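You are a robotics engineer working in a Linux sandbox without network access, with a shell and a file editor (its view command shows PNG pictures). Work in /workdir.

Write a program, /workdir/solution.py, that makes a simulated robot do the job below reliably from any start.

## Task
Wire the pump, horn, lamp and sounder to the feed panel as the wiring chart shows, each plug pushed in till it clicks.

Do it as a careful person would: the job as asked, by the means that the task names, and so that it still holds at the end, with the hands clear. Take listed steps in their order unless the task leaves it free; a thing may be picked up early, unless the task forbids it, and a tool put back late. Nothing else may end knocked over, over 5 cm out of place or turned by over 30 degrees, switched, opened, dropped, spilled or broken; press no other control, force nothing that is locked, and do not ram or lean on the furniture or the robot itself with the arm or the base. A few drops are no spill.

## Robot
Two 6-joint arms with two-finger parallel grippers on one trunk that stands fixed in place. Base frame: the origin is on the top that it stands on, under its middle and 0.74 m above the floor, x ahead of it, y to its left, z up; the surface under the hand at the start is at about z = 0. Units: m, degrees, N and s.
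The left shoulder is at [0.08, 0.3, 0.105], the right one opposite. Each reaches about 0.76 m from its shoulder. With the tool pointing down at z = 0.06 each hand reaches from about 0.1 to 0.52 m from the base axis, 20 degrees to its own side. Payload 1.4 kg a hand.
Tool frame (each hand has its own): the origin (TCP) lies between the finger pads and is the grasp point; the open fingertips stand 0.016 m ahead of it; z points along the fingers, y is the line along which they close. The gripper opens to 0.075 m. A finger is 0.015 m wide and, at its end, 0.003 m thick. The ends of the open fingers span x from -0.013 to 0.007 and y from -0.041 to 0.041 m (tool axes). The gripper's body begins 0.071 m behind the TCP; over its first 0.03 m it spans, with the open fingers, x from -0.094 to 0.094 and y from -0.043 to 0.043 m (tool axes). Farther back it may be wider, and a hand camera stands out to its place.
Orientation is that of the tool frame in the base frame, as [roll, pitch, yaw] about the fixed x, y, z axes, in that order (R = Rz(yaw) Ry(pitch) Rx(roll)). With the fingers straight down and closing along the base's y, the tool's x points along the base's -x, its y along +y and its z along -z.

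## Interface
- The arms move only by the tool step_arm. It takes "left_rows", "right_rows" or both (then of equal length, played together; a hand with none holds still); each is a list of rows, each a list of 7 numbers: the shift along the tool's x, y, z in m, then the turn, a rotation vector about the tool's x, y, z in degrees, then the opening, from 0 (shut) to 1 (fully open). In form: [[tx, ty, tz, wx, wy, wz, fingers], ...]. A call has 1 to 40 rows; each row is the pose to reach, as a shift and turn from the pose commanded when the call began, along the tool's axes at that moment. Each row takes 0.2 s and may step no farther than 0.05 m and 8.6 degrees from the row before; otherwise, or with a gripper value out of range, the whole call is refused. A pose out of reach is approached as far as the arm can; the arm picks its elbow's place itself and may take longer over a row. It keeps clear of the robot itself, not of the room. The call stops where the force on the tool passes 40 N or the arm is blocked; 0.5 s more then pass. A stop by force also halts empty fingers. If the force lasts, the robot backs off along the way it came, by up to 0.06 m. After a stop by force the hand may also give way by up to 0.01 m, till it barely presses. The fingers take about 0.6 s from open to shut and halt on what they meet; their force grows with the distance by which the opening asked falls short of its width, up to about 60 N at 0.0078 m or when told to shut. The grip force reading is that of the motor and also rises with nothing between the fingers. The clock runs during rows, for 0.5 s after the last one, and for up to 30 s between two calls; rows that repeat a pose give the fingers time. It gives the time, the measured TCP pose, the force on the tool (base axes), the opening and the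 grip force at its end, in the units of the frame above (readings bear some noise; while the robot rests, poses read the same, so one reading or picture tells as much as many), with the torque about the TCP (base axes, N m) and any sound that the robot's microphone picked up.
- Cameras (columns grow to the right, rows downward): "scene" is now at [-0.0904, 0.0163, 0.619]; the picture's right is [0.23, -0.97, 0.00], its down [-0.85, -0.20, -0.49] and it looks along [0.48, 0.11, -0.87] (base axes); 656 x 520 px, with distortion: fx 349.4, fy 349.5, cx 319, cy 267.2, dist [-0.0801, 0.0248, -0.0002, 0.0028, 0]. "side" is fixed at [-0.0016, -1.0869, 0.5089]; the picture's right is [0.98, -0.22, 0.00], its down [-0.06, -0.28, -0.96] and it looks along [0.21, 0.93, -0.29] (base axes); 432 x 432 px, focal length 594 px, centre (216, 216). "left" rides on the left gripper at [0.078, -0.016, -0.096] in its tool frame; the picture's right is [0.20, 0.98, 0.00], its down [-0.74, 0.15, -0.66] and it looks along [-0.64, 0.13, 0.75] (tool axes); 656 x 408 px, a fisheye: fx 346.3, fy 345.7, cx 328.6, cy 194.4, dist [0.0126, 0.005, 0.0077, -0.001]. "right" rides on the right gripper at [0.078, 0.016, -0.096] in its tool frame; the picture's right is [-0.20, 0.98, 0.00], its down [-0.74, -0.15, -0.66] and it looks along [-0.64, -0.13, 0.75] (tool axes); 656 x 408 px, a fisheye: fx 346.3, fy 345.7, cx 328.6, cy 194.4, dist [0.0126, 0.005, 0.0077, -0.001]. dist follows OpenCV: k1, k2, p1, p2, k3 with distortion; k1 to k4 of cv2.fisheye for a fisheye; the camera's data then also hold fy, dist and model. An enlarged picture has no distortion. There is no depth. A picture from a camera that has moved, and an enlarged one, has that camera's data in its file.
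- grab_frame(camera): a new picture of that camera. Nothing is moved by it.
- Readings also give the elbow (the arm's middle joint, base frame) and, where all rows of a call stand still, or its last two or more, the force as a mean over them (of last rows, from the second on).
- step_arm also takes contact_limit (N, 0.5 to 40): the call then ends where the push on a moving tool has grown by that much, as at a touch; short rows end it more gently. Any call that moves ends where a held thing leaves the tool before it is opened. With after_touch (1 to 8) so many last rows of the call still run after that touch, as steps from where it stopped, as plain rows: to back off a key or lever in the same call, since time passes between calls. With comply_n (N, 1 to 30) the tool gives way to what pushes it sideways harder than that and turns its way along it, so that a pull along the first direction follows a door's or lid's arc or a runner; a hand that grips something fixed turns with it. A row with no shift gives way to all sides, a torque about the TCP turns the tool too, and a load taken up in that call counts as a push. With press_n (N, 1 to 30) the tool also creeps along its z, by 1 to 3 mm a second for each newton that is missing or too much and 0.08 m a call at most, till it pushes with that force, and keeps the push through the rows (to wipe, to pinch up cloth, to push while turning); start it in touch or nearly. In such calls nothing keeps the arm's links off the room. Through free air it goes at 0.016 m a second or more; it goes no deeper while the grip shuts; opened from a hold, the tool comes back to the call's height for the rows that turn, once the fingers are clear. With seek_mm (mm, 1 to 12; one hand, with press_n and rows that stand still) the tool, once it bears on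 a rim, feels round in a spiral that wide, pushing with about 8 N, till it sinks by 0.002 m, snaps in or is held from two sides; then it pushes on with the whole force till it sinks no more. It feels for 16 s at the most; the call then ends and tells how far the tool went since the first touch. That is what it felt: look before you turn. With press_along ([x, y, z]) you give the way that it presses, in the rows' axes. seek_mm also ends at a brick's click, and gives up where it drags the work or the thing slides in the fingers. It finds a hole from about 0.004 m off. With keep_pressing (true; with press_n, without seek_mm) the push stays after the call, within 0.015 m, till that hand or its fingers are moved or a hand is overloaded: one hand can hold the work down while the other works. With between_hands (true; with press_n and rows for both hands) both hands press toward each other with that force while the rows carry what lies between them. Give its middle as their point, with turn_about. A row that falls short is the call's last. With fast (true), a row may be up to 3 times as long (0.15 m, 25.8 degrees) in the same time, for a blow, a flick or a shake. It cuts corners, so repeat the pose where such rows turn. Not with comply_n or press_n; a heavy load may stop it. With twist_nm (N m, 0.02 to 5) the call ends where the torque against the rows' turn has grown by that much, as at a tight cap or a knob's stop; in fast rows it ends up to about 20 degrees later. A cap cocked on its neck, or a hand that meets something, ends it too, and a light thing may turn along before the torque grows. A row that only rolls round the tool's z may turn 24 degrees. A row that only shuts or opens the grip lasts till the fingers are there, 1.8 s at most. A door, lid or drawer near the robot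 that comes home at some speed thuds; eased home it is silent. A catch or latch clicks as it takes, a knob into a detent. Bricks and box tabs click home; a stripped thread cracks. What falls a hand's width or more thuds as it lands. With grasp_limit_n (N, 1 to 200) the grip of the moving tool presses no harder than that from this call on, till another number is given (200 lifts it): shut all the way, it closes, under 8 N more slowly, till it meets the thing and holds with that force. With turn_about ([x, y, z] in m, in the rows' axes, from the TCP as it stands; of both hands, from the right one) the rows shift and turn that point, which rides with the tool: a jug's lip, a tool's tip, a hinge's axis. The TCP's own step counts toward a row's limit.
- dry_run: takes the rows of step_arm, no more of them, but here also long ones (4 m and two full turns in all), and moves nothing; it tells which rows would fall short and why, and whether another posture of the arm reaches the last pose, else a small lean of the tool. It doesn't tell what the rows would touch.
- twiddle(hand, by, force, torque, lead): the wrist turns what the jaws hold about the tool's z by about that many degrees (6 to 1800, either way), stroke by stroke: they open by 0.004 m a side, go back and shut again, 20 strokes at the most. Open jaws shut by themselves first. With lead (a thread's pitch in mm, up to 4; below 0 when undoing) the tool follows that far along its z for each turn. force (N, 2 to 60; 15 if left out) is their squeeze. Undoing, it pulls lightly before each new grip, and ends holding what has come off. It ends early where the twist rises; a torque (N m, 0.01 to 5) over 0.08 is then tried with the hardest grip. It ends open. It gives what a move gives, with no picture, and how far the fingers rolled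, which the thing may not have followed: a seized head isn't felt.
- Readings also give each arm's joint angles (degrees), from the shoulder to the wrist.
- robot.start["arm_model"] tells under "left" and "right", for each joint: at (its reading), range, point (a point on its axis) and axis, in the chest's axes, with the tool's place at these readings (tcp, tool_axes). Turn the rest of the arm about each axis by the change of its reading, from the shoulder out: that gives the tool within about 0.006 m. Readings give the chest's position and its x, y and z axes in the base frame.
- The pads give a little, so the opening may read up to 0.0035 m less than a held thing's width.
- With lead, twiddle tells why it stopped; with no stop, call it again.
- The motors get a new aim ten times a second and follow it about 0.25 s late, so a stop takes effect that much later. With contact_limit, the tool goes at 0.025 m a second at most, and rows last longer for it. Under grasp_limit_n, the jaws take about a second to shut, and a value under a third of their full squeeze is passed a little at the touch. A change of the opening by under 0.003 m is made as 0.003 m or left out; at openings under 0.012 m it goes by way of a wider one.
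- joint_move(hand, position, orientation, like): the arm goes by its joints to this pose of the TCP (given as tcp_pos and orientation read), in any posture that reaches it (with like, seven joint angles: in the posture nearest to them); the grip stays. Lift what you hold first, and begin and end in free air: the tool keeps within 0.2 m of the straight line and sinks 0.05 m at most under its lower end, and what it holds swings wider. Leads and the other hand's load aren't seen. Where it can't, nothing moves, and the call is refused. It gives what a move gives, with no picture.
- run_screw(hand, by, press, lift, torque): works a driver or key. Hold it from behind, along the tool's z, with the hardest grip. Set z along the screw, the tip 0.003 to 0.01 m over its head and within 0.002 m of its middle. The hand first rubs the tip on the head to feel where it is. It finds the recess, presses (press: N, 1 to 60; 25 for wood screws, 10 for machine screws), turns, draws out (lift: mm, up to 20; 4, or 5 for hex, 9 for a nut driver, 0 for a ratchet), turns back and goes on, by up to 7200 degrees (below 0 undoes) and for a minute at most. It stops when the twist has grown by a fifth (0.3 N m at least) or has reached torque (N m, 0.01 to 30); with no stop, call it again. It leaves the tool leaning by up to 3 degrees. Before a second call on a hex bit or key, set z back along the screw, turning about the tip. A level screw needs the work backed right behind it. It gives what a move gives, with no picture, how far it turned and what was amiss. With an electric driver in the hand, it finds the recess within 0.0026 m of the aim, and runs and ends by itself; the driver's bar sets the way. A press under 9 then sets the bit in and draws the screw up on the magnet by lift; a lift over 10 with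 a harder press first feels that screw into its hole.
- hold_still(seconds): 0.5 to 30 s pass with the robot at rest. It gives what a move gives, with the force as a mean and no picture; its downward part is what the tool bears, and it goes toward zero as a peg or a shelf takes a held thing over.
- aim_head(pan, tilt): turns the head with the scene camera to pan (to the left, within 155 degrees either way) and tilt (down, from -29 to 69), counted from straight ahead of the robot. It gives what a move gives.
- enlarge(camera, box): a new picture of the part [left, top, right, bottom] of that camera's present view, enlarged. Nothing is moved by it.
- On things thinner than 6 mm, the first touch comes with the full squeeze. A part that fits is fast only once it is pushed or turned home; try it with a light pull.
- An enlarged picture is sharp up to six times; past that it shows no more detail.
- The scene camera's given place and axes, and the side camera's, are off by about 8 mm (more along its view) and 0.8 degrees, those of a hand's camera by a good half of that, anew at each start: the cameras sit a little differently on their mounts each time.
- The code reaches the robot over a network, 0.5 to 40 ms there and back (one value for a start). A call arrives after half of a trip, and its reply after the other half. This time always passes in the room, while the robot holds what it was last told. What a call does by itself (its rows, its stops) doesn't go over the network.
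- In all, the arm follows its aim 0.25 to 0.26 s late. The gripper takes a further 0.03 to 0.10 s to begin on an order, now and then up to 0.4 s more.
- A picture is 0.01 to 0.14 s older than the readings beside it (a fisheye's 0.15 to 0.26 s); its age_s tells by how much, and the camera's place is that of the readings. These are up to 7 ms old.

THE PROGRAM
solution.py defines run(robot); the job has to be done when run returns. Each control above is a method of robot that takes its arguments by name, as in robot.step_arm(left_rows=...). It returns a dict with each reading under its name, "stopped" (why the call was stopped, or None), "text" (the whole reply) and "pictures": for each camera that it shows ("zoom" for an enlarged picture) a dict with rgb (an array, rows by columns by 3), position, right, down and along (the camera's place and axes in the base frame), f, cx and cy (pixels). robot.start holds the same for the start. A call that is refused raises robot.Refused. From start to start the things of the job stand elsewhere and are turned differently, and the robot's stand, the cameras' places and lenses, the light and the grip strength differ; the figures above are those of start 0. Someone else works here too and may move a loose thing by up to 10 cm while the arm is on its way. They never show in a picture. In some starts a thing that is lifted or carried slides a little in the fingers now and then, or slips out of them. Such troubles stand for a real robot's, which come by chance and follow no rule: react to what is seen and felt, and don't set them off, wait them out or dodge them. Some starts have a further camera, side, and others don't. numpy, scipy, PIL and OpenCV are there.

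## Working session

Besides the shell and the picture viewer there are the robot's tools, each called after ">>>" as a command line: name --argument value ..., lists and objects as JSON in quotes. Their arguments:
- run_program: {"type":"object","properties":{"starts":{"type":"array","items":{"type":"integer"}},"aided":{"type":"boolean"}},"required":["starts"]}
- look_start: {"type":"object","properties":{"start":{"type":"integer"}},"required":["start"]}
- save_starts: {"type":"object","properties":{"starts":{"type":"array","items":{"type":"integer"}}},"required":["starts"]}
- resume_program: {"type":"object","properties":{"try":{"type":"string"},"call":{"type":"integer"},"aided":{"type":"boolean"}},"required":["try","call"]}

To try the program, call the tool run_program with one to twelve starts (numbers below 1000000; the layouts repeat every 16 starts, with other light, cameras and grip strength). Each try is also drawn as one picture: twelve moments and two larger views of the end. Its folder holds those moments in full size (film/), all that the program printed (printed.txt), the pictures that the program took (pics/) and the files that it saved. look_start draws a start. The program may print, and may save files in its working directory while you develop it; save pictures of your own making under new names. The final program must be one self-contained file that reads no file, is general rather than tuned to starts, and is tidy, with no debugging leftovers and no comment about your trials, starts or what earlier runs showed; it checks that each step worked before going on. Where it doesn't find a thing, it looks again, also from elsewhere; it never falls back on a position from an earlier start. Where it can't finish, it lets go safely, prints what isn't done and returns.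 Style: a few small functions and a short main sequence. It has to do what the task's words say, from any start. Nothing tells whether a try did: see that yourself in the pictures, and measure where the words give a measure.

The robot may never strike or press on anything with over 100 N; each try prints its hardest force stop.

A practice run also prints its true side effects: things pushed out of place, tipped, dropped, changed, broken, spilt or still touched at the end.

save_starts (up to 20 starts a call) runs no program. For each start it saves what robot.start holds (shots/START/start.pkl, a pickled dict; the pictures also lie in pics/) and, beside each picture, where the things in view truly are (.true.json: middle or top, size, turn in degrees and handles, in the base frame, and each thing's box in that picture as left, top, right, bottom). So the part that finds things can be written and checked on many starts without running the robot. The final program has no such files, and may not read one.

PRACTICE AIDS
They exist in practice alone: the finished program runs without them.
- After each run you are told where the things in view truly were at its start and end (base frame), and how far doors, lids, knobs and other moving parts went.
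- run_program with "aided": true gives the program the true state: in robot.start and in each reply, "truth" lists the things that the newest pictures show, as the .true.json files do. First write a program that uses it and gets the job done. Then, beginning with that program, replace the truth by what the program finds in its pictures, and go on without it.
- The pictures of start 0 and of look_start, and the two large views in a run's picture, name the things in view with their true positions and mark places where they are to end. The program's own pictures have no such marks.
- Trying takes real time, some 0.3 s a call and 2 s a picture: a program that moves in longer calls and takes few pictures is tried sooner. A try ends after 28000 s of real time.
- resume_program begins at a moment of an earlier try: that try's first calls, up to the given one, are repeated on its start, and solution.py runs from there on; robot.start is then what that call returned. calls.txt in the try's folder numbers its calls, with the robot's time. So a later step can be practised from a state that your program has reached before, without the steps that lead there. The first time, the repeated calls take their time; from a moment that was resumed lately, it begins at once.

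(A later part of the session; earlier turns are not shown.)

View /workdir/pics/a.png

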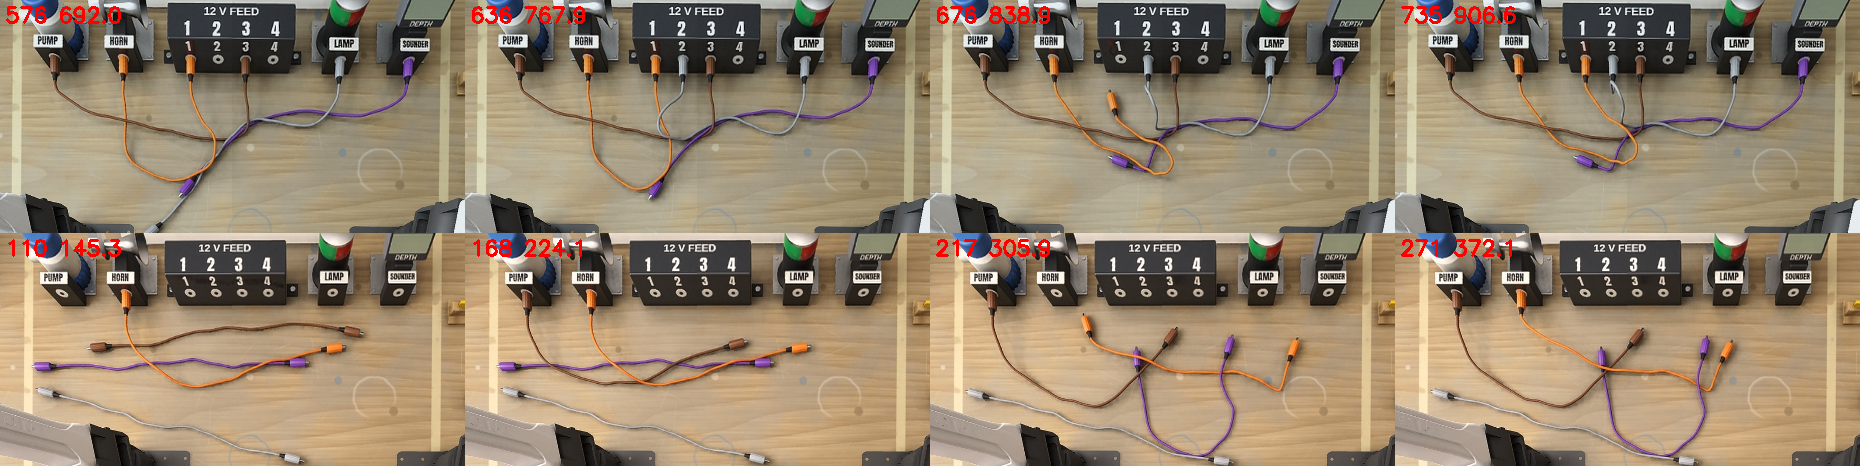

